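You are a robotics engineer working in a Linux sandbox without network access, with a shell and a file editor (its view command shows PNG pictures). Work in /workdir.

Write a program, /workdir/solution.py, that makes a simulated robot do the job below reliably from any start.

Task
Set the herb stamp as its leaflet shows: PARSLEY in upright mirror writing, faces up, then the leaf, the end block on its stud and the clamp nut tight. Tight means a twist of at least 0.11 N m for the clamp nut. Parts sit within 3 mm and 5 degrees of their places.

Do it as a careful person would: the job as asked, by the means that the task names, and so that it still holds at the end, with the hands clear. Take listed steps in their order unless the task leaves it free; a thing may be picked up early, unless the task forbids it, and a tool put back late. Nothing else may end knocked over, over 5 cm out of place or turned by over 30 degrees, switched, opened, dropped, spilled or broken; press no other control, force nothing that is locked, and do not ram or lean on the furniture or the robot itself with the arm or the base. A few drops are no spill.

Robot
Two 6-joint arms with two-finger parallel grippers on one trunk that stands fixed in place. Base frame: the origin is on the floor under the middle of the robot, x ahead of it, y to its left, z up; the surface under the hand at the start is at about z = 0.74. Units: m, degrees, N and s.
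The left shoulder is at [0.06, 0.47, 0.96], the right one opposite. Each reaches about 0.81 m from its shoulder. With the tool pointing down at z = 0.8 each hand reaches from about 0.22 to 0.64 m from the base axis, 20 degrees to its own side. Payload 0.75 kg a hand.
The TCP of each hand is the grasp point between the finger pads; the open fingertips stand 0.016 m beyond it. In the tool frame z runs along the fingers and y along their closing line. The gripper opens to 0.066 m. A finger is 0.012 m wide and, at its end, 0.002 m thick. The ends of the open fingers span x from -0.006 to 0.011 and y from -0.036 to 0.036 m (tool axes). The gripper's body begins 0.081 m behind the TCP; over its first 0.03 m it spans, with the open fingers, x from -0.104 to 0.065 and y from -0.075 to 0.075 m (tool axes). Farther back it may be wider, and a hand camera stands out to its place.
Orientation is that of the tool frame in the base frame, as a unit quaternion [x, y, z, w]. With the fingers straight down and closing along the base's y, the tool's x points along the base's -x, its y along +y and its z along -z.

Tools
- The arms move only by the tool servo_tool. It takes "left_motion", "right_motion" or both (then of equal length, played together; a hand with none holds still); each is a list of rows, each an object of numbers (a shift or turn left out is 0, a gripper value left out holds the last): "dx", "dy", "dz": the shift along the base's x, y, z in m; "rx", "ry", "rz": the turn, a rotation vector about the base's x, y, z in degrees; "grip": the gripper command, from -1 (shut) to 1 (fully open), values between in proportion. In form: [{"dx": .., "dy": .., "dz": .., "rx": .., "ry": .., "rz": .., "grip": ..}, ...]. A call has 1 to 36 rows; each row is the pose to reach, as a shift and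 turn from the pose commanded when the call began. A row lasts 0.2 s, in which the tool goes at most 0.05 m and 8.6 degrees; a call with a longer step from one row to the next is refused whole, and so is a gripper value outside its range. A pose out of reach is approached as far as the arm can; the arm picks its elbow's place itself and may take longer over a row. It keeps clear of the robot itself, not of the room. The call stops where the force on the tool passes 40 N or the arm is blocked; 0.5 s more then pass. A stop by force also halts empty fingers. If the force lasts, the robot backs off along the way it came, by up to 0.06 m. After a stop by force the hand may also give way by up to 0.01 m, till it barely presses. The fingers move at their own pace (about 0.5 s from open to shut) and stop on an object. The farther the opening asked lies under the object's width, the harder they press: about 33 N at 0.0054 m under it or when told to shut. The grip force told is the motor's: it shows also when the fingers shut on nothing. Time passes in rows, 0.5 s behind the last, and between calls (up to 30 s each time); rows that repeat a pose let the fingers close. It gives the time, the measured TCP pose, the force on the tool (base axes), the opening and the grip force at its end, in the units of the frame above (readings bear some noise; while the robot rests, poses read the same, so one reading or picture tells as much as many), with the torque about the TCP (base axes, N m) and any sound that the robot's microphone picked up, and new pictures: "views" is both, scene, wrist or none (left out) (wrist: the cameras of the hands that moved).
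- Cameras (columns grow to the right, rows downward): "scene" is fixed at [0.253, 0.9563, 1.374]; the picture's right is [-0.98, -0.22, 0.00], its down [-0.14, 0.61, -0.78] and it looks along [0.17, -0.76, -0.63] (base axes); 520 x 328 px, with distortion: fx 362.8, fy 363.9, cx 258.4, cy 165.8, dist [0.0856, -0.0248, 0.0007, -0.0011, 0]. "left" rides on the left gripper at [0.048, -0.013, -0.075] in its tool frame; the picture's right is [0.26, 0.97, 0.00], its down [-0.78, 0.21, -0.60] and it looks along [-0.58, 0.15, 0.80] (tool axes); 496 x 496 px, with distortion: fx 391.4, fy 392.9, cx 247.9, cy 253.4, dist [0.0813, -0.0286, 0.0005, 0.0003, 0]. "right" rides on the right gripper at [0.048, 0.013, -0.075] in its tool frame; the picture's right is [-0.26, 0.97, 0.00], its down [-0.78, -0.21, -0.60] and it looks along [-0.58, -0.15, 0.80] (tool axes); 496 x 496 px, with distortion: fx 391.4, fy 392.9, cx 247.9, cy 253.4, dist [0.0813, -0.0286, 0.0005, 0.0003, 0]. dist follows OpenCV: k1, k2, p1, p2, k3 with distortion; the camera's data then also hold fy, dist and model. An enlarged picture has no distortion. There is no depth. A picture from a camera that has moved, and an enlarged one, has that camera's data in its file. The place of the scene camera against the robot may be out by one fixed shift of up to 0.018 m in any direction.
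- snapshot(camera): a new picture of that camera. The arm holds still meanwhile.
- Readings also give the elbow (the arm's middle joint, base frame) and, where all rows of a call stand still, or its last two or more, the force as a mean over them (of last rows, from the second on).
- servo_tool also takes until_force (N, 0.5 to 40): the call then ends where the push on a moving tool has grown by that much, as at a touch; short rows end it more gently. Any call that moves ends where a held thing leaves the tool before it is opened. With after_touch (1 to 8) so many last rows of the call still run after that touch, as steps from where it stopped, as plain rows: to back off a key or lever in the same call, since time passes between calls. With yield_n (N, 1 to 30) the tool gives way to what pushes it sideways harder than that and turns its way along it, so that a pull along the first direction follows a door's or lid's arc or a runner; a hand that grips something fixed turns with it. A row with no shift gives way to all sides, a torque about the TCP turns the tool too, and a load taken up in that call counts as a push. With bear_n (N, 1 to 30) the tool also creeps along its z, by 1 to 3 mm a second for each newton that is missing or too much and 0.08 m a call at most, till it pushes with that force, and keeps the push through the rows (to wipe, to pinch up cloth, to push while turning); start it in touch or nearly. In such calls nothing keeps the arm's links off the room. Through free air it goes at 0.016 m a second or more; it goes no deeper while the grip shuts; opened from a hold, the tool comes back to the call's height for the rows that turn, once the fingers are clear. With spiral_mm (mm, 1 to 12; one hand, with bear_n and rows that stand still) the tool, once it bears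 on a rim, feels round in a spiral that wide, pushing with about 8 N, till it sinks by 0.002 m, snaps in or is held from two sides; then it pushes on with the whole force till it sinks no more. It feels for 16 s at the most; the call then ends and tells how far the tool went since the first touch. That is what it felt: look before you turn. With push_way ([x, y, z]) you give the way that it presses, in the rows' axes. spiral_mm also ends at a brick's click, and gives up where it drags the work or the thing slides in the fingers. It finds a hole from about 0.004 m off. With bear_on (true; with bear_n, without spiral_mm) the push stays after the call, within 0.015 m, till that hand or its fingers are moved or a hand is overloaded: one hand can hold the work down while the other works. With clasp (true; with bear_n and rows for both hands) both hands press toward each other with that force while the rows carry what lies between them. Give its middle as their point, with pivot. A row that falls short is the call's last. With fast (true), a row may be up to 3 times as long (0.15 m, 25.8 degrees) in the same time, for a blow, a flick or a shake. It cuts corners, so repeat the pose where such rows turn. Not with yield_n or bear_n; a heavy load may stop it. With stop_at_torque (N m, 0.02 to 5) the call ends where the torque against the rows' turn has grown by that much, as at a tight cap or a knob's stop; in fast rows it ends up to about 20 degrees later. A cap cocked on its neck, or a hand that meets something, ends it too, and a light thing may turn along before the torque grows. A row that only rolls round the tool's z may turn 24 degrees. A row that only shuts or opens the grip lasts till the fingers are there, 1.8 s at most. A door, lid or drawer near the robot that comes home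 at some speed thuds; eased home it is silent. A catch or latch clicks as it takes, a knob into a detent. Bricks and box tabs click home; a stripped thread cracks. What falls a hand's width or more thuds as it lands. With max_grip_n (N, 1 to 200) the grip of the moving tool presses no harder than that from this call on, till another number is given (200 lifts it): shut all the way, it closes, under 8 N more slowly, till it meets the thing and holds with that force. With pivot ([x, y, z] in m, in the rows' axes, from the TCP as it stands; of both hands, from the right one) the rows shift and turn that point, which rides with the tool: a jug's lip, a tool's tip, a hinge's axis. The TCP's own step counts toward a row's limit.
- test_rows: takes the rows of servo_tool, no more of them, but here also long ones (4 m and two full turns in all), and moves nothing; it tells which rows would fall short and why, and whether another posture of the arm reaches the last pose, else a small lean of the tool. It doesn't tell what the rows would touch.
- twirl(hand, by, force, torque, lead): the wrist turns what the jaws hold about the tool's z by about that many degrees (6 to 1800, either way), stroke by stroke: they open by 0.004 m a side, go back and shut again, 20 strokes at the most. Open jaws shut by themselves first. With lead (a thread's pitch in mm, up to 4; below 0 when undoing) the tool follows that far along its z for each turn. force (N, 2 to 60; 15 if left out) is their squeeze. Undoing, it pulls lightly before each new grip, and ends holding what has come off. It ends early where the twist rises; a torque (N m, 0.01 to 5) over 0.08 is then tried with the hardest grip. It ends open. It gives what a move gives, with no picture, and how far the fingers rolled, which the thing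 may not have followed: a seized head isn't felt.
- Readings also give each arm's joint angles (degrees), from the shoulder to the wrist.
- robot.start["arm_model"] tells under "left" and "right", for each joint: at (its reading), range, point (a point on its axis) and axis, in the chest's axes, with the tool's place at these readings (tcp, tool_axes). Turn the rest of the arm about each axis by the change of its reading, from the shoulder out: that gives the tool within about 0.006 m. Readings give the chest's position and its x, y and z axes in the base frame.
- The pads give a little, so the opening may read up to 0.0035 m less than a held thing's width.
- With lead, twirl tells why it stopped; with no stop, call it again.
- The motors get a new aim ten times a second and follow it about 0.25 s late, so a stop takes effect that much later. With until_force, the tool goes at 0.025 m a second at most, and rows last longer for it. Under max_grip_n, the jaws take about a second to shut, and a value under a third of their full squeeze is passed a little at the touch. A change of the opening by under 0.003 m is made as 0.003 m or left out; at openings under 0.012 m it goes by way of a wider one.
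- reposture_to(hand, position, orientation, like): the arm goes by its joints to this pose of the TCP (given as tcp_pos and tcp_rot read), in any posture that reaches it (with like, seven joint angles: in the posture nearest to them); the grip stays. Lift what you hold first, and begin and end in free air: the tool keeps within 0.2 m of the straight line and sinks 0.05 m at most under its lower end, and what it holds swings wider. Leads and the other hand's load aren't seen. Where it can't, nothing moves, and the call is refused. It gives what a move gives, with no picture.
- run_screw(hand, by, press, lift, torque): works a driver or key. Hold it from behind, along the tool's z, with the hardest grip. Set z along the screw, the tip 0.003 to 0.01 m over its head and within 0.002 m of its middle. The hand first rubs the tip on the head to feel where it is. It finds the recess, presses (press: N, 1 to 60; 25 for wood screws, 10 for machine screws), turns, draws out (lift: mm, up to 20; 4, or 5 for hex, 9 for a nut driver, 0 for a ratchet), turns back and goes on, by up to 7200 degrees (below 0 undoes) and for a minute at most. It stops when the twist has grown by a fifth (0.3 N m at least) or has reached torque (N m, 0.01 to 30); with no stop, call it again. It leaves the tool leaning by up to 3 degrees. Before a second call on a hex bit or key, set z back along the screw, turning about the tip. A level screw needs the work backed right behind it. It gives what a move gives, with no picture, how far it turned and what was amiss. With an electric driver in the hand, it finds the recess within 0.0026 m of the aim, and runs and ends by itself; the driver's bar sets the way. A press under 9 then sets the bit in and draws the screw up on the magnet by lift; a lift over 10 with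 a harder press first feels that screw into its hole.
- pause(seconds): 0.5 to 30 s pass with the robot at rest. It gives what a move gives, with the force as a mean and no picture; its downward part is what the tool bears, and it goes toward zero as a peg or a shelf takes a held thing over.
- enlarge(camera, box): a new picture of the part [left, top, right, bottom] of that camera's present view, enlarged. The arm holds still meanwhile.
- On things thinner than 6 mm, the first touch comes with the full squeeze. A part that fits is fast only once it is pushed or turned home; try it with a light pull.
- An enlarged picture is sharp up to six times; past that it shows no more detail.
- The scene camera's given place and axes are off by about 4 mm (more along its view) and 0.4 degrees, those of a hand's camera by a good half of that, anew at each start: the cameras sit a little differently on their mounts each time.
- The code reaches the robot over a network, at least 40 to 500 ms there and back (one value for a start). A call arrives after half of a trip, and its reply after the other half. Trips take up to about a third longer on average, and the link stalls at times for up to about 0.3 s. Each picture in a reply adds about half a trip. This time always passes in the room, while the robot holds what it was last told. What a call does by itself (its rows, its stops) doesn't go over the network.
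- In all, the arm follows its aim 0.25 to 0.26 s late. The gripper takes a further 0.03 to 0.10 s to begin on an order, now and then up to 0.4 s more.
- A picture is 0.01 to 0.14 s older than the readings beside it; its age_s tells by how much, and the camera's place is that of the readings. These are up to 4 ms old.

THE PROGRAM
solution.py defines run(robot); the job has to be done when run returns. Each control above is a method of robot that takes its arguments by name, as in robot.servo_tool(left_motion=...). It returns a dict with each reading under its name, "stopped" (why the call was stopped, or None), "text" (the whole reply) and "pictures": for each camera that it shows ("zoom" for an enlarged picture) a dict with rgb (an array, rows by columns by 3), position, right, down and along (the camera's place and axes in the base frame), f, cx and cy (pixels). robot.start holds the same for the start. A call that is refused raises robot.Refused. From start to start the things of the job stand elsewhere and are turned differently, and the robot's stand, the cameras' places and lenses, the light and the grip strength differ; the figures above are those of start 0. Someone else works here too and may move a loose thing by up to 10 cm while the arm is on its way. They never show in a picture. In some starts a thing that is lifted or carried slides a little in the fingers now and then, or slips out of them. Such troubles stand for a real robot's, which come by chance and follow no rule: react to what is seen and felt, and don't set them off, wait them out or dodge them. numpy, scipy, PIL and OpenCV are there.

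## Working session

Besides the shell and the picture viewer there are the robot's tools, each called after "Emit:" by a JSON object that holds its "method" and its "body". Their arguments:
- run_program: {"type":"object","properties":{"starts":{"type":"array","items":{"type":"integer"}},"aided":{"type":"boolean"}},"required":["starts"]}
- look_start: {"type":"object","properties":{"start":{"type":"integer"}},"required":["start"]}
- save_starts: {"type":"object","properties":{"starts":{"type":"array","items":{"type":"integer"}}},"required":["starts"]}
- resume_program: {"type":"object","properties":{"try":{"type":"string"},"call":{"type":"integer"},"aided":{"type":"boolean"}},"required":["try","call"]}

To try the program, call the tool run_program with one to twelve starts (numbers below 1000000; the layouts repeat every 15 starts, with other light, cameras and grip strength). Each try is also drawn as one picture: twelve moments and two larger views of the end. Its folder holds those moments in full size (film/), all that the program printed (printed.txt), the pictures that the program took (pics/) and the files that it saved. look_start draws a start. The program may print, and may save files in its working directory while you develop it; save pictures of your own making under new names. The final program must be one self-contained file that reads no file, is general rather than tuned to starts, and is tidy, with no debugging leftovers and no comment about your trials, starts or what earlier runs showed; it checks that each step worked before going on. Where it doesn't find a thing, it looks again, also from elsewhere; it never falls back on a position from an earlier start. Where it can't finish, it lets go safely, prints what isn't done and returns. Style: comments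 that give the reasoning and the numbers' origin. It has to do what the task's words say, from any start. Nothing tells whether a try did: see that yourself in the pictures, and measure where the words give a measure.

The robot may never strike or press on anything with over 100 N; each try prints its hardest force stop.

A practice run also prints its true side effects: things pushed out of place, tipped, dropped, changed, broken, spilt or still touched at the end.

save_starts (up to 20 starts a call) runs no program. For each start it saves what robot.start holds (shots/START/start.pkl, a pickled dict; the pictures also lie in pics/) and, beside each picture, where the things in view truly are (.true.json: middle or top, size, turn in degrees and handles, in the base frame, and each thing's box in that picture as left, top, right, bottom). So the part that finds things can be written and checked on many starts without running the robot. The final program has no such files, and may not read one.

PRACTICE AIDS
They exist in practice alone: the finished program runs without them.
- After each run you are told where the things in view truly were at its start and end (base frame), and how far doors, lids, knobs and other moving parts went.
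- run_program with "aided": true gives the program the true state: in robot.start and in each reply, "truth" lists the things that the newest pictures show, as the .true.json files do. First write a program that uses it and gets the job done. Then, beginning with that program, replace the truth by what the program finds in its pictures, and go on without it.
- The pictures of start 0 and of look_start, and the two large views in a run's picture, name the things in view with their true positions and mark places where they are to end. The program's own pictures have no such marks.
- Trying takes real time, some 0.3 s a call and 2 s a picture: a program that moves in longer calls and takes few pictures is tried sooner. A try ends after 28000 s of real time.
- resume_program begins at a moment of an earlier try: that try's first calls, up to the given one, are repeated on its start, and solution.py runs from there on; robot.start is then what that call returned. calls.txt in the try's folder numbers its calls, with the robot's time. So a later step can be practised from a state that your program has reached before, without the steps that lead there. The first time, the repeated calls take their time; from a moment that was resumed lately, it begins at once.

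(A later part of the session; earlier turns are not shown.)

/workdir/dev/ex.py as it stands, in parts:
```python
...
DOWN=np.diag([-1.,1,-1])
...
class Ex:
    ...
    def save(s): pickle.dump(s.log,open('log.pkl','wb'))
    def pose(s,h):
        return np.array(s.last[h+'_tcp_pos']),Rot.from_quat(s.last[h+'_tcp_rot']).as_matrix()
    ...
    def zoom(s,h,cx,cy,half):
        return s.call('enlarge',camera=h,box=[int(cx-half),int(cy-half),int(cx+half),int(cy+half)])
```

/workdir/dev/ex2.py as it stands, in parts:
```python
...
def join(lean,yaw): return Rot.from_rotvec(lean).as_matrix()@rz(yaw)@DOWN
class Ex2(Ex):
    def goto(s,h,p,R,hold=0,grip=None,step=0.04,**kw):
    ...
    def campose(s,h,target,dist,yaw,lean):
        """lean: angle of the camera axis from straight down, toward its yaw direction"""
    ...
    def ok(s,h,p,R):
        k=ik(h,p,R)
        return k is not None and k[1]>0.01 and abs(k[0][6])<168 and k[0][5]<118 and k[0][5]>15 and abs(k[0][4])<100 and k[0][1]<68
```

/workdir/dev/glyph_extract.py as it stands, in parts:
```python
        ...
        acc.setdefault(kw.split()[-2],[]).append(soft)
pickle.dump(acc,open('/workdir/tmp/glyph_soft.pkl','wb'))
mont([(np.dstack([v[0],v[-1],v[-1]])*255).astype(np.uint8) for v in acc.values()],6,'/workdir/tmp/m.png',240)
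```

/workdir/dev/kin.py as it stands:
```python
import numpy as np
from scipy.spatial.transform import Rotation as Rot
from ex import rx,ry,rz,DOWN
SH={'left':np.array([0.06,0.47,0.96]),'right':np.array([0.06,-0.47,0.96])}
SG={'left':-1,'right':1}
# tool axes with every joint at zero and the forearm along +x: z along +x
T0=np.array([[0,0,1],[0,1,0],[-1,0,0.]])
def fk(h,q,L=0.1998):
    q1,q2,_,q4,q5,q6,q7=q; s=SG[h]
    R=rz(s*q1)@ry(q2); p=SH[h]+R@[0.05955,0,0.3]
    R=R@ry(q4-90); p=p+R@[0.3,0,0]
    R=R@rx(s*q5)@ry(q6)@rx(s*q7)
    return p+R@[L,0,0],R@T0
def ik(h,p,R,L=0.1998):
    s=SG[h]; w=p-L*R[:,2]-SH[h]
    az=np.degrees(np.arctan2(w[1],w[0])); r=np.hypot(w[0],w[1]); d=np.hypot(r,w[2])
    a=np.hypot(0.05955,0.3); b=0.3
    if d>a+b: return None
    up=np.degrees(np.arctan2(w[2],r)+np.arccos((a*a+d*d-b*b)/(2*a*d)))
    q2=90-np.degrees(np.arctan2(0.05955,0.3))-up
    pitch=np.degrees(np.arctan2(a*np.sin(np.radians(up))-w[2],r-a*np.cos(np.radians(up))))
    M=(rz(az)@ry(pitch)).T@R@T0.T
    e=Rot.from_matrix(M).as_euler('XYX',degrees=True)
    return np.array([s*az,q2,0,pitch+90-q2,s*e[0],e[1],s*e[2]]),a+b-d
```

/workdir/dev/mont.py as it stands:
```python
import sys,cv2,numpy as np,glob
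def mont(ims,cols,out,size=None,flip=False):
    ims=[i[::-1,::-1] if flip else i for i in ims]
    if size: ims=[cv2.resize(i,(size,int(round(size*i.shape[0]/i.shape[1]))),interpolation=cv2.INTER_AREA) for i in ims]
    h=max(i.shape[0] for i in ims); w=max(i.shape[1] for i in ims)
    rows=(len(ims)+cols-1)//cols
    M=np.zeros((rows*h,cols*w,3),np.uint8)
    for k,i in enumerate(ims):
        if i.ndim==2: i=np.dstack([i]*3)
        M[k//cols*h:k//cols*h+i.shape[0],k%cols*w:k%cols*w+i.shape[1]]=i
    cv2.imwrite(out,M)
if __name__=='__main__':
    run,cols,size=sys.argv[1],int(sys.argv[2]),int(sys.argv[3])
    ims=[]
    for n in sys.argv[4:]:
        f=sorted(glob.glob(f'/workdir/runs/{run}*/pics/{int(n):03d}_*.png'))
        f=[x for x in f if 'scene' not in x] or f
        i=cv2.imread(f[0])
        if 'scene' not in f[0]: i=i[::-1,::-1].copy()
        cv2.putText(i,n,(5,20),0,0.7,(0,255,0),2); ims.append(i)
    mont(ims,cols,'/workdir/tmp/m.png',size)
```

View /workdir/tmp/m.png

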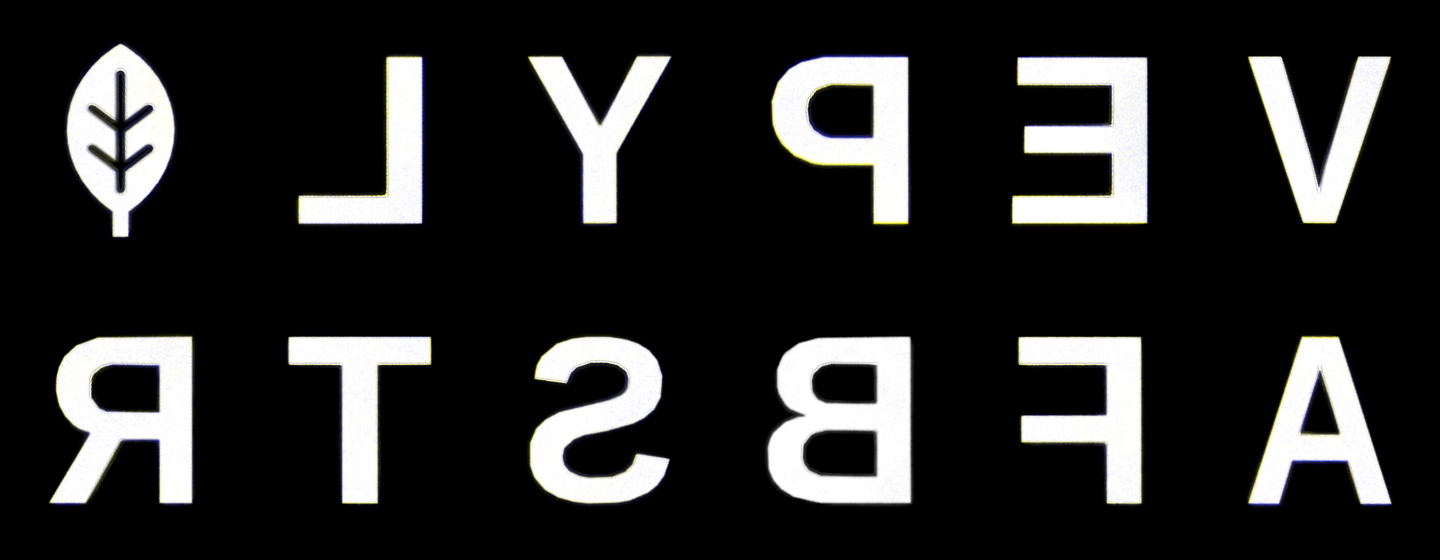

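```bash
cd /workdir/dev; cat > glyph_poly.py <<'EOF'
import pickle,cv2,numpy as np
acc=pickle.load(open('/workdir/tmp/glyph_soft.pkl','rb')); S=40
out={}
for k,v in acc.items():
    ims=[]
    for s in v:
        ys,xs=np.nonzero(s>0.45); M=np.array([[1,0,12*S-(xs.min()+xs.max())/2],[0,1,14*S-(ys.min()+ys.max())/2]])
        ims.append(cv2.warpAffine(s,M,s.shape[::-1]))
    s=np.mean(ims,0)
    if k in 'avty' or k=='leaf': s=(s+np.roll(s[:,::-1],1,1))/2
    m=(cv2.GaussianBlur(s,(0,0),1.5)>0.45).astype(np.uint8)
    cs,hier=cv2.findContours(m,cv2.RETR_CCOMP,cv2.CHAIN_APPROX_NONE)
    polys=[]
    for c in sorted(cs,key=lambda c:-cv2.contourArea(c)):
        if cv2.contourArea(c)<2000: continue
        p=cv2.approxPolyDP(c,5.5 if k in 'prsb' or k=='leaf' else 9,True)[:,0].astype(float); c=c[:,0].astype(float)
        # refit each side to the contour points along it, and intersect neighbours
        idx=[int(np.argmin(np.linalg.norm(c-q,axis=1))) for q in p]; L=[]
        for a,b in zip(idx,idx[1:]+idx[:1]):
            seg=np.roll(c,-a,0)[:(b-a)%len(c)+1]; n=len(seg); seg=seg[n//7:n-n//7]
            mu=seg.mean(0); d=np.linalg.svd(seg-mu)[2][0]; L.append((mu,d))
        q=[]
        for i in range(len(p)):
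            (m1,d1),(m2,d2)=L[i-1],L[i]; A=np.array([d1,-d2]).T
            x=m1+d1*np.linalg.solve(A,m2-m1)[0] if abs(np.linalg.det(A))>0.1 else p[i]
            q.append(x if np.linalg.norm(x-p[i])<25 else p[i])
        q=np.array(q); polys.append(np.round(np.c_[(q[:,0]-12*S)/S,(14*S-q[:,1])/S]*10).astype(int))
    out[k]=polys
    print(repr(k.upper() if len(k)==1 else k)+':',repr(' | '.join(' '.join('%d,%d'%tuple(p) for p in poly) for poly in polys))+',')
from mont import mont
ims=[]
for k,polys in out.items():
    im=np.dstack([(acc[k][0]*120).astype(np.uint8)]*3).copy()
    cv2.polylines(im,[np.c_[p[:,0]*4+12*S,14*S-p[:,1]*4].astype(np.int32) for p in polys],True,(0,255,0),4); ims.append(im)
mont(ims,6,'/workdir/tmp/m.png',200)
EOF
python3 glyph_poly.py > ../tmp/glyphs.txt; cat ../tmp/glyphs.txt
cd /workdir; cat > solution.py <<'EOF'
import sys; sys.path.insert(0,'/workdir/dev')
from ex2 import *
def run(robot):
    e=Ex2(robot)
    def look(h,x,y,dist=0.36):
        az=np.degrees(np.arctan2(y-SH[h][1],x-SH[h][0]))
        for lean in (14,20,26,32,38,44):
            for k in (0,0.3,0.6,1):
                p,R=e.campose(h,[x,y,0.74],dist,az*k,lean)
                q=ik(h,p,R)
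                if e.ok(h,p,R) and q[1]>0.02 and p[0]<0.6:
                    e.goto(h,p,R,hold=2,views='wrist'); return
        print('no view',h,x,y)
    e.goto('left',[0.35,0.45,1.0],DOWN)
    for x,y in [(0.40,0.0),(0.60,-0.05),(0.60,-0.25),(0.40,-0.18),(0.40,-0.36)]: look('right',x,y)
    for x,y in [(0.40,0.54),(0.66,0.52),(0.66,0.34),(0.62,0.16),(0.40,0.18),(0.40,0.36)]: look('left',x,y)
    rng=np.random.default_rng(int(abs(robot.start['left_tcp_pos'][0])*1e4))
    # close views of the parts from random sides, with an enlargement each
    names=[n for n in e.truth if n in('stamp holder','end block','clamp nut') or ('block' in n and e.truth[n]['tilt'])]
    names+=list(rng.choice([n for n in e.truth if 'letter' in n and 'block' in n],2,replace=False))
    for n in names:
        c=np.array(e.truth[n]['centre']); h='left' if c[1]>0 else 'right'
        o='right' if h=='left' else 'left'
        if abs(e.pose(o)[0][1])<0.3: e.goto(o,[0.33,0.4 if o=='left' else -0.4,1.02],DOWN)
        az=np.degrees(np.arctan2(c[1]-SH[h][1],c[0]-SH[h][0]))
        for rep in range(3 if (n=='stamp holder' or e.truth[n]['tilt']) else 1):
          for k in range(200):
            p,R=e.campose(h,c,rng.uniform(0.2,0.26) if n=='stamp holder' else rng.uniform(0.17,0.22),az+rng.uniform(-150,150),rng.uniform(15,50))
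            if e.ok(h,p,R) and p[0]<0.62 and p[2]>0.81 and (p[2]>0.9 or p[1]>e.truth['letter board']['centre'][1]-0.58):
                e.goto(h,e.pose(h)[0]*[1,1,0]+[0,0,max(0.93,e.pose(h)[0][2])],e.pose(h)[1])
                e.goto(h,[p[0],p[1],max(p[2],0.93)],R)
                e.goto(h,p,R,hold=2,views='wrist'); e.log.append(('note',n,{}))
                if n!='stamp holder': e.zoom(h,248,253,90)
                break
    e.save()
EOF
```

```text
'leaf': '0,98 -22,82 -39,62 -51,37 -55,10 -51,-14 -43,-34 -29,-54 -8,-72 -8,-96 8,-96 8,-72 29,-54 43,-33 52,-11 54,13 50,38 39,62 21,82 | 0,71 4,67 4,19 26,35 30,36 34,31 4,8 4,-21 26,-4 31,-4 33,-9 5,-31 4,-50 0,-54 -4,-50 -5,-31 -33,-9 -31,-4 -26,-4 -7,-18 -4,-19 -4,8 -34,31 -30,36 -26,35 -4,19 -4,67',
'L': '62,84 26,84 26,-55 -62,-55 -62,-83 62,-83',
'Y': '-72,83 -17,-14 -17,-84 17,-84 17,-14 72,83 37,83 0,13 -37,83',
'P': '-51,71 -62,58 -68,39 -67,15 -59,-3 -46,-15 -24,-25 33,-25 33,-84 68,-83 68,83 -16,83 -39,78 | -31,40 -24,50 -9,55 33,55 33,3 -9,2 -16,4 -26,11 -31,18 -33,31',
'E': '-62,83 -62,55 32,55 32,15 -55,14 -56,-13 32,-13 32,-50 31,-56 -67,-56 -68,-83 68,-83 67,83',
'V': '-72,83 -16,-83 16,-83 72,83 38,83 0,-46 -38,83',
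'R': '71,84 -23,83 -45,75 -57,64 -62,53 -65,42 -65,29 -62,15 -56,4 -46,-7 -31,-13 -72,-83 -35,-83 -1,-23 1,-20 31,-20 38,-21 39,-83 71,-83 | -29,44 -19,53 -9,55 37,55 38,41 38,8 -14,9 -22,12 -30,23',
'T': '-71,83 -71,55 -18,55 -18,-83 18,-83 18,55 71,55 71,83',
'S': '-41,78 -57,64 -63,55 -65,41 -33,37 -29,47 -23,53 -8,58 7,58 18,55 26,49 29,42 28,34 25,28 16,22 -40,8 -54,1 -63,-9 -70,-23 -69,-45 -65,-58 -54,-70 -41,-77 -20,-83 17,-83 31,-80 49,-72 58,-65 65,-55 70,-39 37,-33 32,-45 25,-52 12,-57 -11,-57 -20,-56 -30,-51 -35,-45 -37,-37 -35,-28 -23,-17 31,-5 45,2 55,11 61,23 63,44 58,60 49,70 38,77 20,83 -15,84',
'B': '71,83 -21,82 -41,77 -56,66 -62,50 -62,28 -52,12 -36,5 -54,-2 -67,-14 -72,-27 -71,-49 -66,-61 -58,-69 -46,-77 -19,-83 72,-83 | -36,-25 -27,-14 -12,-10 35,-11 37,-16 37,-56 14,-56 -18,-56 -30,-50 -36,-42 | -27,45 -18,53 -8,56 35,56 37,54 37,17 29,16 -13,17 -21,21 -27,29',
'F': '-61,83 -61,55 26,56 26,43 27,5 -59,5 -59,-22 26,-22 27,-83 61,-83 61,83',
'A': '-18,84 -72,-84 -41,-84 -28,-40 28,-40 41,-84 72,-84 18,84 | 0,52 20,-14 -20,-14',
```

View /workdir/tmp/m.png

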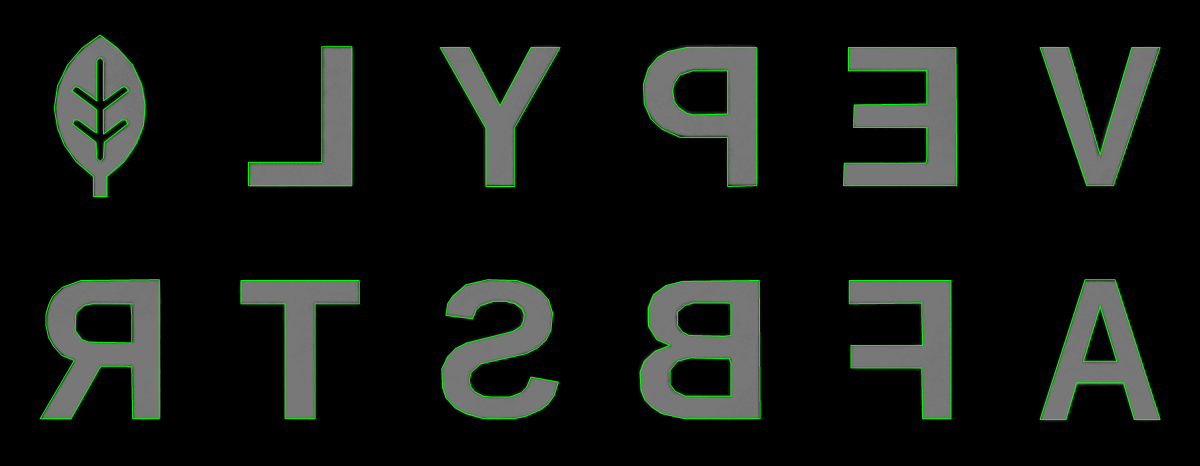

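Emit:
{"method": "run_program", "body": {"starts": [0,2,5,7,10,13], "aided": true}}

```text
start 0: the program ran to its end; ended at 76 s after 40 calls; force stops 0; side effects: none; picture: runs/007_start0/film.png
truly, at the start (base frame, m): stamp holder middle [0.312, 0.169, 0.758], turned -68.0 degrees; letter e block middle [0.596, 0.322, 0.755], turned 114.0 degrees; letter s block middle [0.563, 0.14, 0.755], turned 133.0 degrees; letter a block middle [0.551, 0.321, 0.755], turned -51.0 degrees; letter p block middle [0.635, 0.216, 0.762], turned -150.0 degrees; leaf block middle [0.503, 0.617, 0.755], turned -22.0 degrees; letter y block middle [0.432, 0.089, 0.755], turned 146.0 degrees; letter r block middle [0.489, 0.276, 0.755], turned 113.0 degrees; letter l block middle [0.538, 0.21, 0.755], turned -138.0 degrees; end block middle [0.481, 0.178, 0.748], turned 108.0 degrees; clamp nut middle [0.496, -0.024, 0.746], turned -22.0 degrees; letter t block middle [0.539, 0.429, 0.763], turned -90.0 degrees; letter f block middle [0.487, 0.513, 0.763], turned -90.0 degrees; letter board middle [0.539, 0.45, 0.746], turned -90.0 degrees; letter v block middle [0.591, 0.387, 0.763], turned -90.0 degrees; thumb nut middle [0.444, -0.12, 0.747], turned -90.0 degrees
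truly, at the end (base frame, m): stamp holder middle [0.312, 0.169, 0.758], turned -68.0 degrees; letter e block middle [0.596, 0.322, 0.755], turned 114.0 degrees; letter a block middle [0.551, 0.321, 0.755], turned -51.0 degrees; letter p block middle [0.635, 0.216, 0.762], turned -150.0 degrees; leaf block middle [0.503, 0.617, 0.755], turned -22.0 degrees; letter y block middle [0.432, 0.089, 0.755], turned 146.0 degrees; letter r block middle [0.489, 0.276, 0.755], turned 113.0 degrees; end block middle [0.481, 0.178, 0.748], turned 108.0 degrees; letter t block middle [0.539, 0.429, 0.763], turned -90.0 degrees; letter v block middle [0.591, 0.387, 0.763], turned -90.0 degrees; letter board middle [0.539, 0.45, 0.746], turned -90.0 degrees; letter f block middle [0.487, 0.513, 0.763], turned -90.0 degrees; letter b block middle [0.591, 0.471, 0.763], turned -90.0 degrees; herb marker middle [0.641, 0.135, 0.743], turned -88.0 degrees; ribbon die middle [0.449, -0.41, 0.747], turned -90.0 degrees; clover die middle [0.459, -0.49, 0.747], turned -90.0 degrees

start 2: the program ran to its end; ended at 75 s after 40 calls; force stops 0; side effects: none; picture: runs/007_start2/film.png
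truly, at the start (base frame, m): stamp holder middle [0.396, -0.064, 0.758], turned -164.0 degrees; letter e block middle [0.427, 0.174, 0.755], turned -78.0 degrees; letter s block middle [0.493, 0.341, 0.755], turned -112.0 degrees; letter a block middle [0.602, -0.142, 0.762], turned -51.0 degrees; letter p block middle [0.403, 0.253, 0.755], turned -110.0 degrees; leaf block middle [0.543, -0.06, 0.755], turned 155.0 degrees; letter y block middle [0.441, -0.168, 0.755], turned 87.0 degrees; letter r block middle [0.646, 0.08, 0.755], turned 172.0 degrees; letter l block middle [0.69, 0.17, 0.755], turned 34.0 degrees; end block middle [0.332, 0.039, 0.748], turned 90.0 degrees; clamp nut middle [0.49, -0.297, 0.746], turned -120.0 degrees; letter f block middle [0.487, 0.213, 0.763], turned -90.0 degrees; letter t block middle [0.539, 0.129, 0.763], turned -90.0 degrees; letter board middle [0.539, 0.15, 0.746], turned -90.0 degrees; letter b block middle [0.591, 0.171, 0.763], turned -90.0 degrees; letter v block middle [0.591, 0.087, 0.763], turned -90.0 degrees
truly, at the end (base frame, m): stamp holder middle [0.396, -0.064, 0.758], turned -164.0 degrees; letter e block middle [0.427, 0.174, 0.755], turned -78.0 degrees; letter s block middle [0.493, 0.341, 0.755], turned -112.0 degrees; letter a block middle [0.602, -0.142, 0.762], turned -51.0 degrees; letter p block middle [0.403, 0.253, 0.755], turned -110.0 degrees; leaf block middle [0.543, -0.06, 0.755], turned 155.0 degrees; letter r block middle [0.646, 0.08, 0.755], turned 172.0 degrees; letter l block middle [0.69, 0.17, 0.755], turned 34.0 degrees; end block middle [0.332, 0.039, 0.748], turned 90.0 degrees; clamp nut middle [0.49, -0.297, 0.746], turned -120.0 degrees; letter v block middle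 [0.591, 0.087, 0.763], turned -90.0 degrees; letter t block middle [0.539, 0.129, 0.763], turned -90.0 degrees; letter board middle [0.539, 0.15, 0.746], turned -90.0 degrees; letter b block middle [0.591, 0.171, 0.763], turned -90.0 degrees; thumb nut middle [0.444, -0.42, 0.747], turned -90.0 degrees; letter f block middle [0.487, 0.213, 0.763], turned -90.0 degrees

start 5: the program ran to its end; ended at 80 s after 51 calls; force stops 0; side effects: none; picture: runs/007_start5/film.png
truly, at the start (base frame, m): stamp holder middle [0.545, -0.002, 0.758], turned -95.0 degrees; letter e block middle [0.343, 0.355, 0.755], turned -5.0 degrees; letter s block middle [0.333, 0.13, 0.755], turned -160.0 degrees; letter a block middle [0.681, 0.263, 0.755], turned -127.0 degrees; letter p block middle [0.518, 0.226, 0.755], turned -151.0 degrees; leaf block middle [0.447, 0.036, 0.755], turned 129.0 degrees; letter y block middle [0.347, 0.178, 0.755], turned 163.0 degrees; letter r block middle [0.417, 0.351, 0.755], turned 3.0 degrees; letter l block middle [0.581, 0.153, 0.748], turned 35.0 degrees; end block middle [0.395, 0.293, 0.748], turned -35.0 degrees; clamp nut middle [0.487, -0.136, 0.746], turned -166.0 degrees; letter t block middle [0.539, 0.329, 0.763], turned -90.0 degrees; letter f block middle [0.487, 0.413, 0.763], turned -90.0 degrees; thumb nut middle [0.444, -0.22, 0.747], turned -90.0 degrees; letter board middle [0.539, 0.35, 0.746], turned -90.0 degrees; letter v block middle [0.591, 0.287, 0.763], turned -90.0 degrees
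truly, at the end (base frame, m): stamp holder middle [0.545, -0.002, 0.758], turned -95.0 degrees; letter e block middle [0.343, 0.355, 0.755], turned -5.0 degrees; letter s block middle [0.333, 0.13, 0.755], turned -160.0 degrees; letter a block middle [0.681, 0.263, 0.755], turned -127.0 degrees; letter p block middle [0.518, 0.226, 0.755], turned -151.0 degrees; leaf block middle [0.447, 0.036, 0.755], turned 129.0 degrees; letter y block middle [0.347, 0.178, 0.755], turned 163.0 degrees; letter r block middle [0.417, 0.351, 0.755], turned 3.0 degrees; letter l block middle [0.581, 0.153, 0.748], turned 35.0 degrees; end block middle [0.395, 0.293, 0.748], turned -35.0 degrees; letter v block middle [0.591, 0.287, 0.763], turned -90.0 degrees; herb marker middle [0.618, 0.115, 0.743], turned -89.0 degrees; letter t block middle [0.539, 0.329, 0.763], turned -90.0 degrees; letter board middle [0.539, 0.35, 0.746], turned -90.0 degrees; letter b block middle [0.591, 0.371, 0.763], turned -90.0 degrees; letter f block middle [0.487, 0.413, 0.763], turned -90.0 degrees

start 7: the program ran to its end; ended at 103 s after 51 calls; force stops 0; side effects: none; picture: runs/007_start7/film.png
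truly, at the start (base frame, m): stamp holder middle [0.564, -0.29, 0.758], turned 82.0 degrees; letter e block middle [0.331, -0.143, 0.755], turned 56.0 degrees; letter s block middle [0.471, 0.164, 0.751], turned 70.0 degrees; letter a block middle [0.523, -0.143, 0.755], turned -93.0 degrees; letter p block middle [0.579, -0.133, 0.755], turned 1.0 degrees; leaf block middle [0.651, 0.208, 0.755], turned 134.0 degrees; letter y block middle [0.38, -0.125, 0.755], turned -43.0 degrees; letter r block middle [0.473, -0.216, 0.755], turned -145.0 degrees; letter l block middle [0.449, -0.077, 0.755], turned -6.0 degrees; end block middle [0.429, -0.374, 0.748], turned 29.0 degrees; clamp nut middle [0.436, -0.308, 0.746], turned 119.0 degrees; thumb nut middle [0.444, -0.52, 0.747], turned -90.0 degrees; thumb nut middle [0.514, -0.51, 0.747], turned -90.0 degrees; press screw middle [0.619, -0.51, 0.776], turned -90.0 degrees; screw holder middle [0.619, -0.51, 0.757], turned -90.0 degrees; letter f block middle [0.487, 0.113, 0.763], turned -90.0 degrees
truly, at the end (base frame, m): stamp holder middle [0.564, -0.29, 0.758], turned 82.0 degrees; letter e block middle [0.331, -0.143, 0.755], turned 56.0 degrees; letter a block middle [0.523, -0.143, 0.755], turned -93.0 degrees; letter p block middle [0.579, -0.133, 0.755], turned 1.0 degrees; leaf block middle [0.651, 0.208, 0.755], turned 134.0 degrees; letter y block middle [0.38, -0.125, 0.755], turned -43.0 degrees; letter r block middle [0.473, -0.216, 0.755], turned -145.0 degrees; letter l block middle [0.449, -0.077, 0.755], turned -6.0 degrees; end block middle [0.429, -0.374, 0.748], turned 29.0 degrees; clamp nut middle [0.436, -0.308, 0.746], turned 119.0 degrees; herb marker middle [0.659, -0.215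, 0.743], turned -86.0 degrees; letter v block middle [0.591, -0.013, 0.763], turned -90.0 degrees; letter t block middle [0.539, 0.029, 0.763], turned -90.0 degrees; letter board middle [0.539, 0.05, 0.746], turned -90.0 degrees; letter b block middle [0.591, 0.071, 0.763], turned -90.0 degrees; letter f block middle [0.487, 0.113, 0.763], turned -90.0 degrees

start 10: the program ran to its end; ended at 97 s after 50 calls; force stops 0; side effects: none; picture: runs/007_start10/film.png
truly, at the start (base frame, m): stamp holder middle [0.488, -0.074, 0.758], turned -111.0 degrees; letter e block middle [0.583, 0.059, 0.755], turned -146.0 degrees; letter s block middle [0.684, 0.329, 0.755], turned 134.0 degrees; letter a block middle [0.455, 0.059, 0.755], turned -130.0 degrees; letter p block middle [0.51, 0.098, 0.755], turned 87.0 degrees; leaf block middle [0.62, 0.437, 0.755], turned 81.0 degrees; letter y block middle [0.344, 0.015, 0.755], turned -140.0 degrees; letter r block middle [0.657, 0.24, 0.755], turned -44.0 degrees; letter l block middle [0.656, 0.188, 0.751], turned -85.0 degrees; end block middle [0.348, 0.27, 0.748], turned -163.0 degrees; clamp nut middle [0.396, 0.079, 0.746], turned -176.0 degrees; letter f block middle [0.487, 0.313, 0.763], turned -90.0 degrees; letter t block middle [0.539, 0.229, 0.763], turned -90.0 degrees; letter board middle [0.539, 0.25, 0.746], turned -90.0 degrees; letter b block middle [0.591, 0.271, 0.763], turned -90.0 degrees; letter v block middle [0.591, 0.187, 0.763], turned -90.0 degrees
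truly, at the end (base frame, m): stamp holder middle [0.488, -0.074, 0.758], turned -111.0 degrees; letter a block middle [0.455, 0.059, 0.755], turned -130.0 degrees; letter y block middle [0.344, 0.015, 0.755], turned -140.0 degrees; clamp nut middle [0.396, 0.079, 0.746], turned -176.0 degrees; letter board middle [0.539, 0.25, 0.746], turned -90.0 degrees; herb marker middle [0.659, -0.015, 0.743], turned -86.0 degrees; bridge bar middle [0.439, -0.455, 0.746], turned -87.0 degrees; thumb nut middle [0.444, -0.32, 0.747], turned -90.0 degrees; thumb nut middle [0.514, -0.31, 0.747], turned -90.0 degrees; ribbon die middle [0.449, -0.61, 0.747], turned -90.0 degrees; leaflet middle [0.82, 0.08, 0.873], turned -91.0 degrees; press screw middle [0.619, -0.31, 0.776], turned -90.0 degrees; screw holder middle [0.619, -0.31, 0.757], turned -90.0 degrees; clover die middle [0.459, -0.69, 0.747], turned -90.0 degrees; piston middle [0.541, -0.655, 0.753], turned -90.0 degrees

start 13: the program ran to its end; ended at 81 s after 40 calls; force stops 0; side effects: none; picture: runs/007_start13/film.png
truly, at the start (base frame, m): stamp holder middle [0.496, -0.101, 0.758], turned -26.0 degrees; letter e block middle [0.784, 0.43, 0.755], turned -92.0 degrees; letter s block middle [0.553, 0.041, 0.755], turned -45.0 degrees; letter a block middle [0.784, 0.367, 0.755], turned 99.0 degrees; letter p block middle [0.65, 0.107, 0.755], turned 170.0 degrees; leaf block middle [0.461, 0.216, 0.755], turned 66.0 degrees; letter y block middle [0.508, 0.238, 0.755], turned -39.0 degrees; letter r block middle [0.656, 0.429, 0.755], turned -40.0 degrees; letter l block middle [0.453, 0.283, 0.755], turned 162.0 degrees; end block middle [0.604, 0.162, 0.748], turned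 34.0 degrees; clamp nut middle [0.492, 0.109, 0.746], turned -133.0 degrees; letter f block middle [0.587, 0.363, 0.763], turned -90.0 degrees; letter t block middle [0.639, 0.279, 0.763], turned -90.0 degrees; letter board middle [0.639, 0.3, 0.746], turned -90.0 degrees; letter v block middle [0.691, 0.237, 0.763], turned -90.0 degrees; letter b block middle [0.691, 0.321, 0.763], turned -90.0 degrees
truly, at the end (base frame, m): stamp holder middle [0.496, -0.101, 0.758], turned -26.0 degrees; letter e block middle [0.784, 0.43, 0.755], turned -92.0 degrees; letter a block middle [0.784, 0.367, 0.755], turned 99.0 degrees; leaf block middle [0.461, 0.216, 0.755], turned 66.0 degrees; letter y block middle [0.508, 0.238, 0.755], turned -39.0 degrees; letter r block middle [0.656, 0.429, 0.755], turned -40.0 degrees; letter l block middle [0.453, 0.283, 0.755], turned 162.0 degrees; clamp nut middle [0.492, 0.109, 0.746], turned -133.0 degrees; letter f block middle [0.587, 0.363, 0.763], turned -90.0 degrees; letter t block middle [0.639, 0.279, 0.763], turned -90.0 degrees; letter board middle [0.639, 0.3, 0.746], turned -90.0 degrees; letter b block middle [0.691, 0.321, 0.763], turned -90.0 degrees; herb marker middle [0.759, 0.035, 0.743], turned -86.0 degrees; bridge bar middle [0.539, -0.405, 0.746], turned -87.0 degrees; leaflet middle [0.906, 0.098, 0.873], turned -91.0 degrees; thumb nut middle [0.544, -0.27, 0.747], turned -90.0 degrees
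```

```bash
cd /workdir
cd dev; cat > t3.py <<'EOF'
import pickle,cv2,numpy as np,sys
from mont import mont
log=pickle.load(open(f'/workdir/runs/{sys.argv[1]}/log.pkl','rb'))
ims=[]
for n,kw,r in log[1:]:
    for k,c in (r.get('pictures') or {}).items():
        im=c['rgb'][::-1,::-1,::-1].copy(); cv2.putText(im,str(len(ims)),(5,25),0,1,(0,255,0),2); ims.append(im)
a,b=int(sys.argv[2]),int(sys.argv[3])
mont(ims[a:b],int(sys.argv[4]),'/workdir/tmp/m.png',int(sys.argv[5]))
EOF
python3 t3.py 007_start10 0 30 6 262
```

```text
(no output)
```

View /workdir/tmp/m.png

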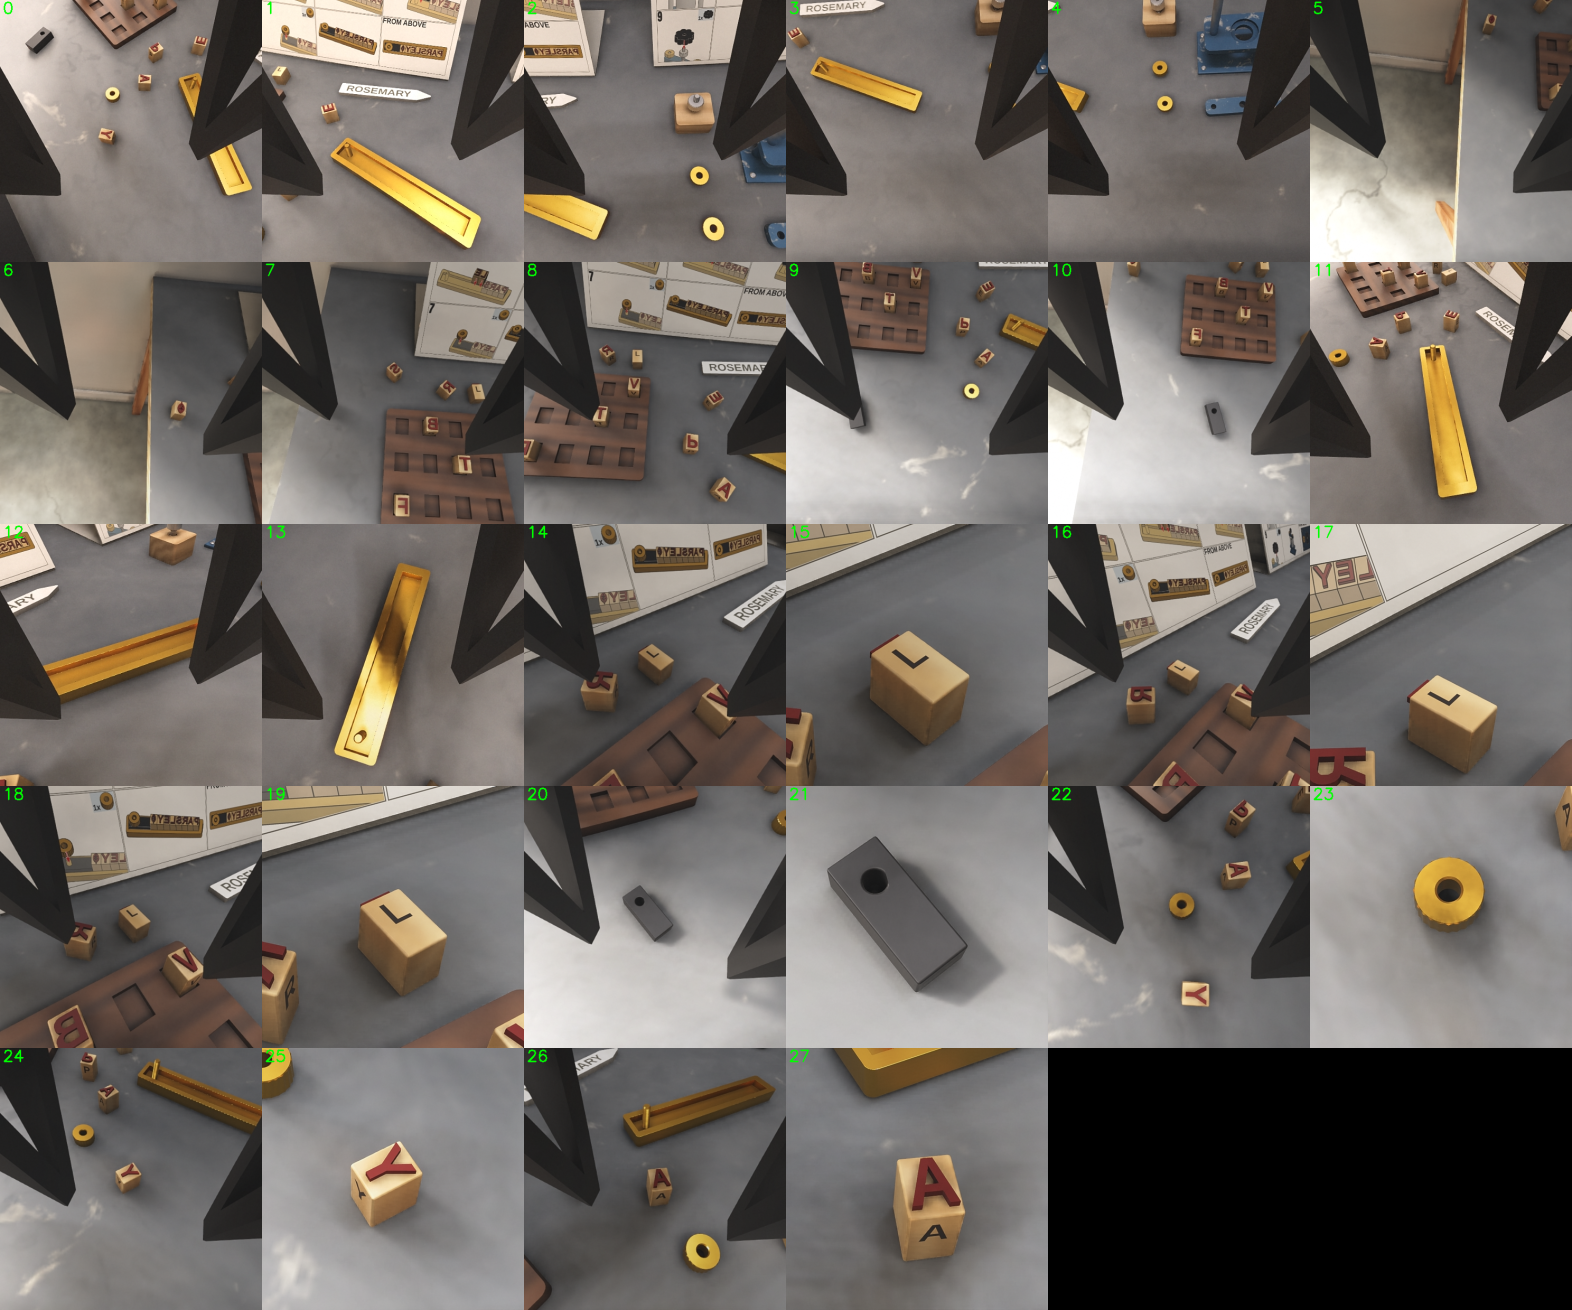

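```bash
cd /workdir/dev; cat > t4.py <<'EOF'
import pickle,cv2,numpy as np
from scipy.spatial.transform import Rotation as Rot
from mont import mont
def tool_cam(r,h,c):
    p=np.array(r[h+'_tcp_pos']); R=Rot.from_quat(r[h+'_tcp_rot']).as_matrix()
    return R.T@(c['position']-p), R.T@np.array([c['right'],c['down'],c['along']]).T
def proj(c,t,A,P):
    C=(P-t)@A
    K=np.array([[c['f'],0,c['cx']],[0,c['fy'],c['cy']],[0,0,1]])
    return cv2.projectPoints(C,np.zeros(3),np.zeros(3),K,c['dist'])[0][:,0]
def plane_img(r,h,c,y,S=5):
    t,A=tool_cam(r,h,c)
    X,Z=np.meshgrid(np.arange(-30*S,30*S)/S,np.arange(-60*S,25*S)/S)
    P=np.stack([X,np.full_like(X,y),Z],-1).reshape(-1,3)/1000
    uv=proj(c,t,A,P).reshape(*X.shape,2).astype(np.float32)
    im=cv2.remap(c['rgb'][...,::-1].copy(),uv[...,0],uv[...,1],cv2.INTER_LINEAR)
    return (255*(im/255.)**0.5)
if __name__=='__main__':
    ims=[]
    for h in ('left','right'):
        for y in (-33,33):
            L=[]
            for s in range(15):
                r=pickle.load(open(f'/workdir/shots/{s}/start.pkl','rb')); c=r['pictures'][h]
                L.append(plane_img(r,h,c,y))
                if y<0 and s<5: t,A=tool_cam(r,h,c); print(h,s,np.round(t*1000,1),np.round(A[:,2],3),c['f'],c['cx'],c['cy'],r[h+'_gripper_width'])
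            im=np.mean(L,0).astype(np.uint8)
            for x in range(-30,30,10): cv2.line(im,((x+30)*5,0),((x+30)*5,500),(0,200,0) if x else (0,0,255),1)
            for z in range(-60,25,10): cv2.line(im,(0,(z+60)*5),(500,(z+60)*5),(0,200,0) if z else (0,0,255),1)
            ims.append(im)
    mont(ims,4,'/workdir/tmp/m.png')
EOF
python3 t4.py
```

```text
left 0 [ 48.2 -10.3 -75.3] [-0.576  0.151  0.803] 391.4 247.9 253.4 0.066
left 1 [ 48.5 -11.5 -75.2] [-0.577  0.152  0.802] 391.4 247.9 253.4 0.066
left 2 [ 49.2 -13.3 -75.4] [-0.577  0.153  0.802] 391.4 247.9 253.4 0.066
left 3 [ 48.8 -11.7 -75.3] [-0.577  0.154  0.802] 391.4 247.9 253.4 0.066
left 4 [ 48.1 -14.2 -75.3] [-0.577  0.153  0.802] 391.4 247.9 253.4 0.066
right 0 [ 48.3  12.5 -75.2] [-0.577 -0.154  0.802] 391.4 247.9 253.4 0.066
right 1 [ 47.9  12.4 -75. ] [-0.578 -0.152  0.802] 391.4 247.9 253.4 0.066
right 2 [ 47.6  12.1 -75. ] [-0.577 -0.152  0.803] 391.4 247.9 253.4 0.066
right 3 [ 48.2  12.2 -75. ] [-0.577 -0.153  0.802] 391.4 247.9 253.4 0.066
right 4 [ 47.1  12.5 -75.1] [-0.577 -0.152  0.803] 391.4 247.9 253.4 0.066
```

View /workdir/tmp/m.png

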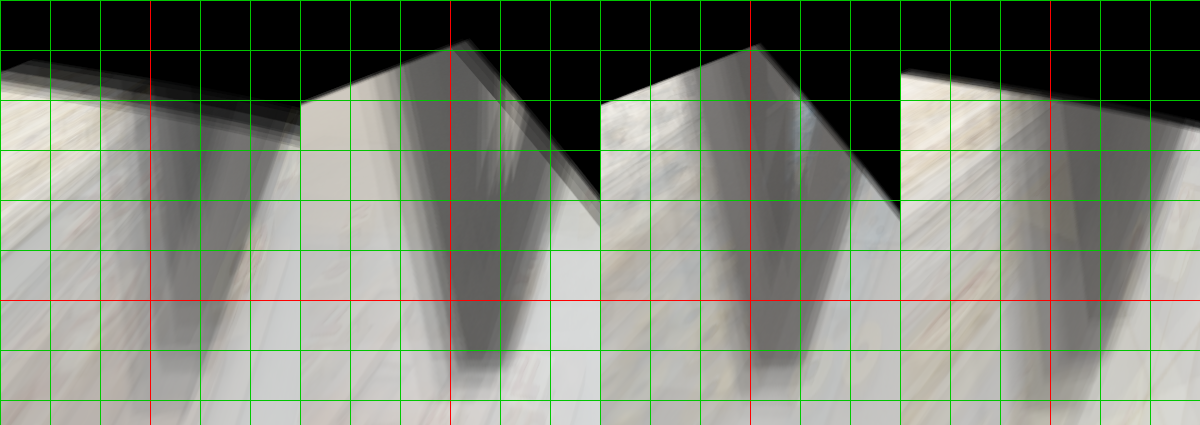

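```bash
cd /workdir/dev; cat > t5.py <<'EOF'
from t4 import *
ims=[]
for h in ('left','right'):
    L=[];ts=[]
    for s in range(15):
        r=pickle.load(open(f'/workdir/shots/{s}/start.pkl','rb')); c=r['pictures'][h]
        L.append(255*(c['rgb'][...,::-1]/255.)**0.5); ts.append(tool_cam(r,h,c))
    t=np.array([a[0] for a in ts])*1000; A=Rot.from_matrix([a[1] for a in ts])
    print(h,t.mean(0).round(2),t.std(0).round(2),A.mean().as_matrix().round(4).tolist(),(A*A.mean().inv()).as_rotvec(degrees=True).std(0).round(2))
    ims.append(np.mean(L,0).astype(np.uint8)[::-1,::-1])
mont(ims,2,'/workdir/tmp/m.png')
EOF
python3 t5.py
```

```text
left [ 48.25 -11.95 -75.29] [0.97 1.19 0.11] [[0.2565, -0.7754, -0.577], [0.9666, 0.2058, 0.153], [0.0002, -0.597, 0.8023]] [0.07 0.04 0.05]
right [ 47.9   12.51 -75.02] [0.33 0.36 0.17] [[-0.2554, -0.7758, -0.5769], [0.9668, -0.2052, -0.1521], [-0.0003, -0.5966, 0.8025]] [0.05 0.06 0.06]
```

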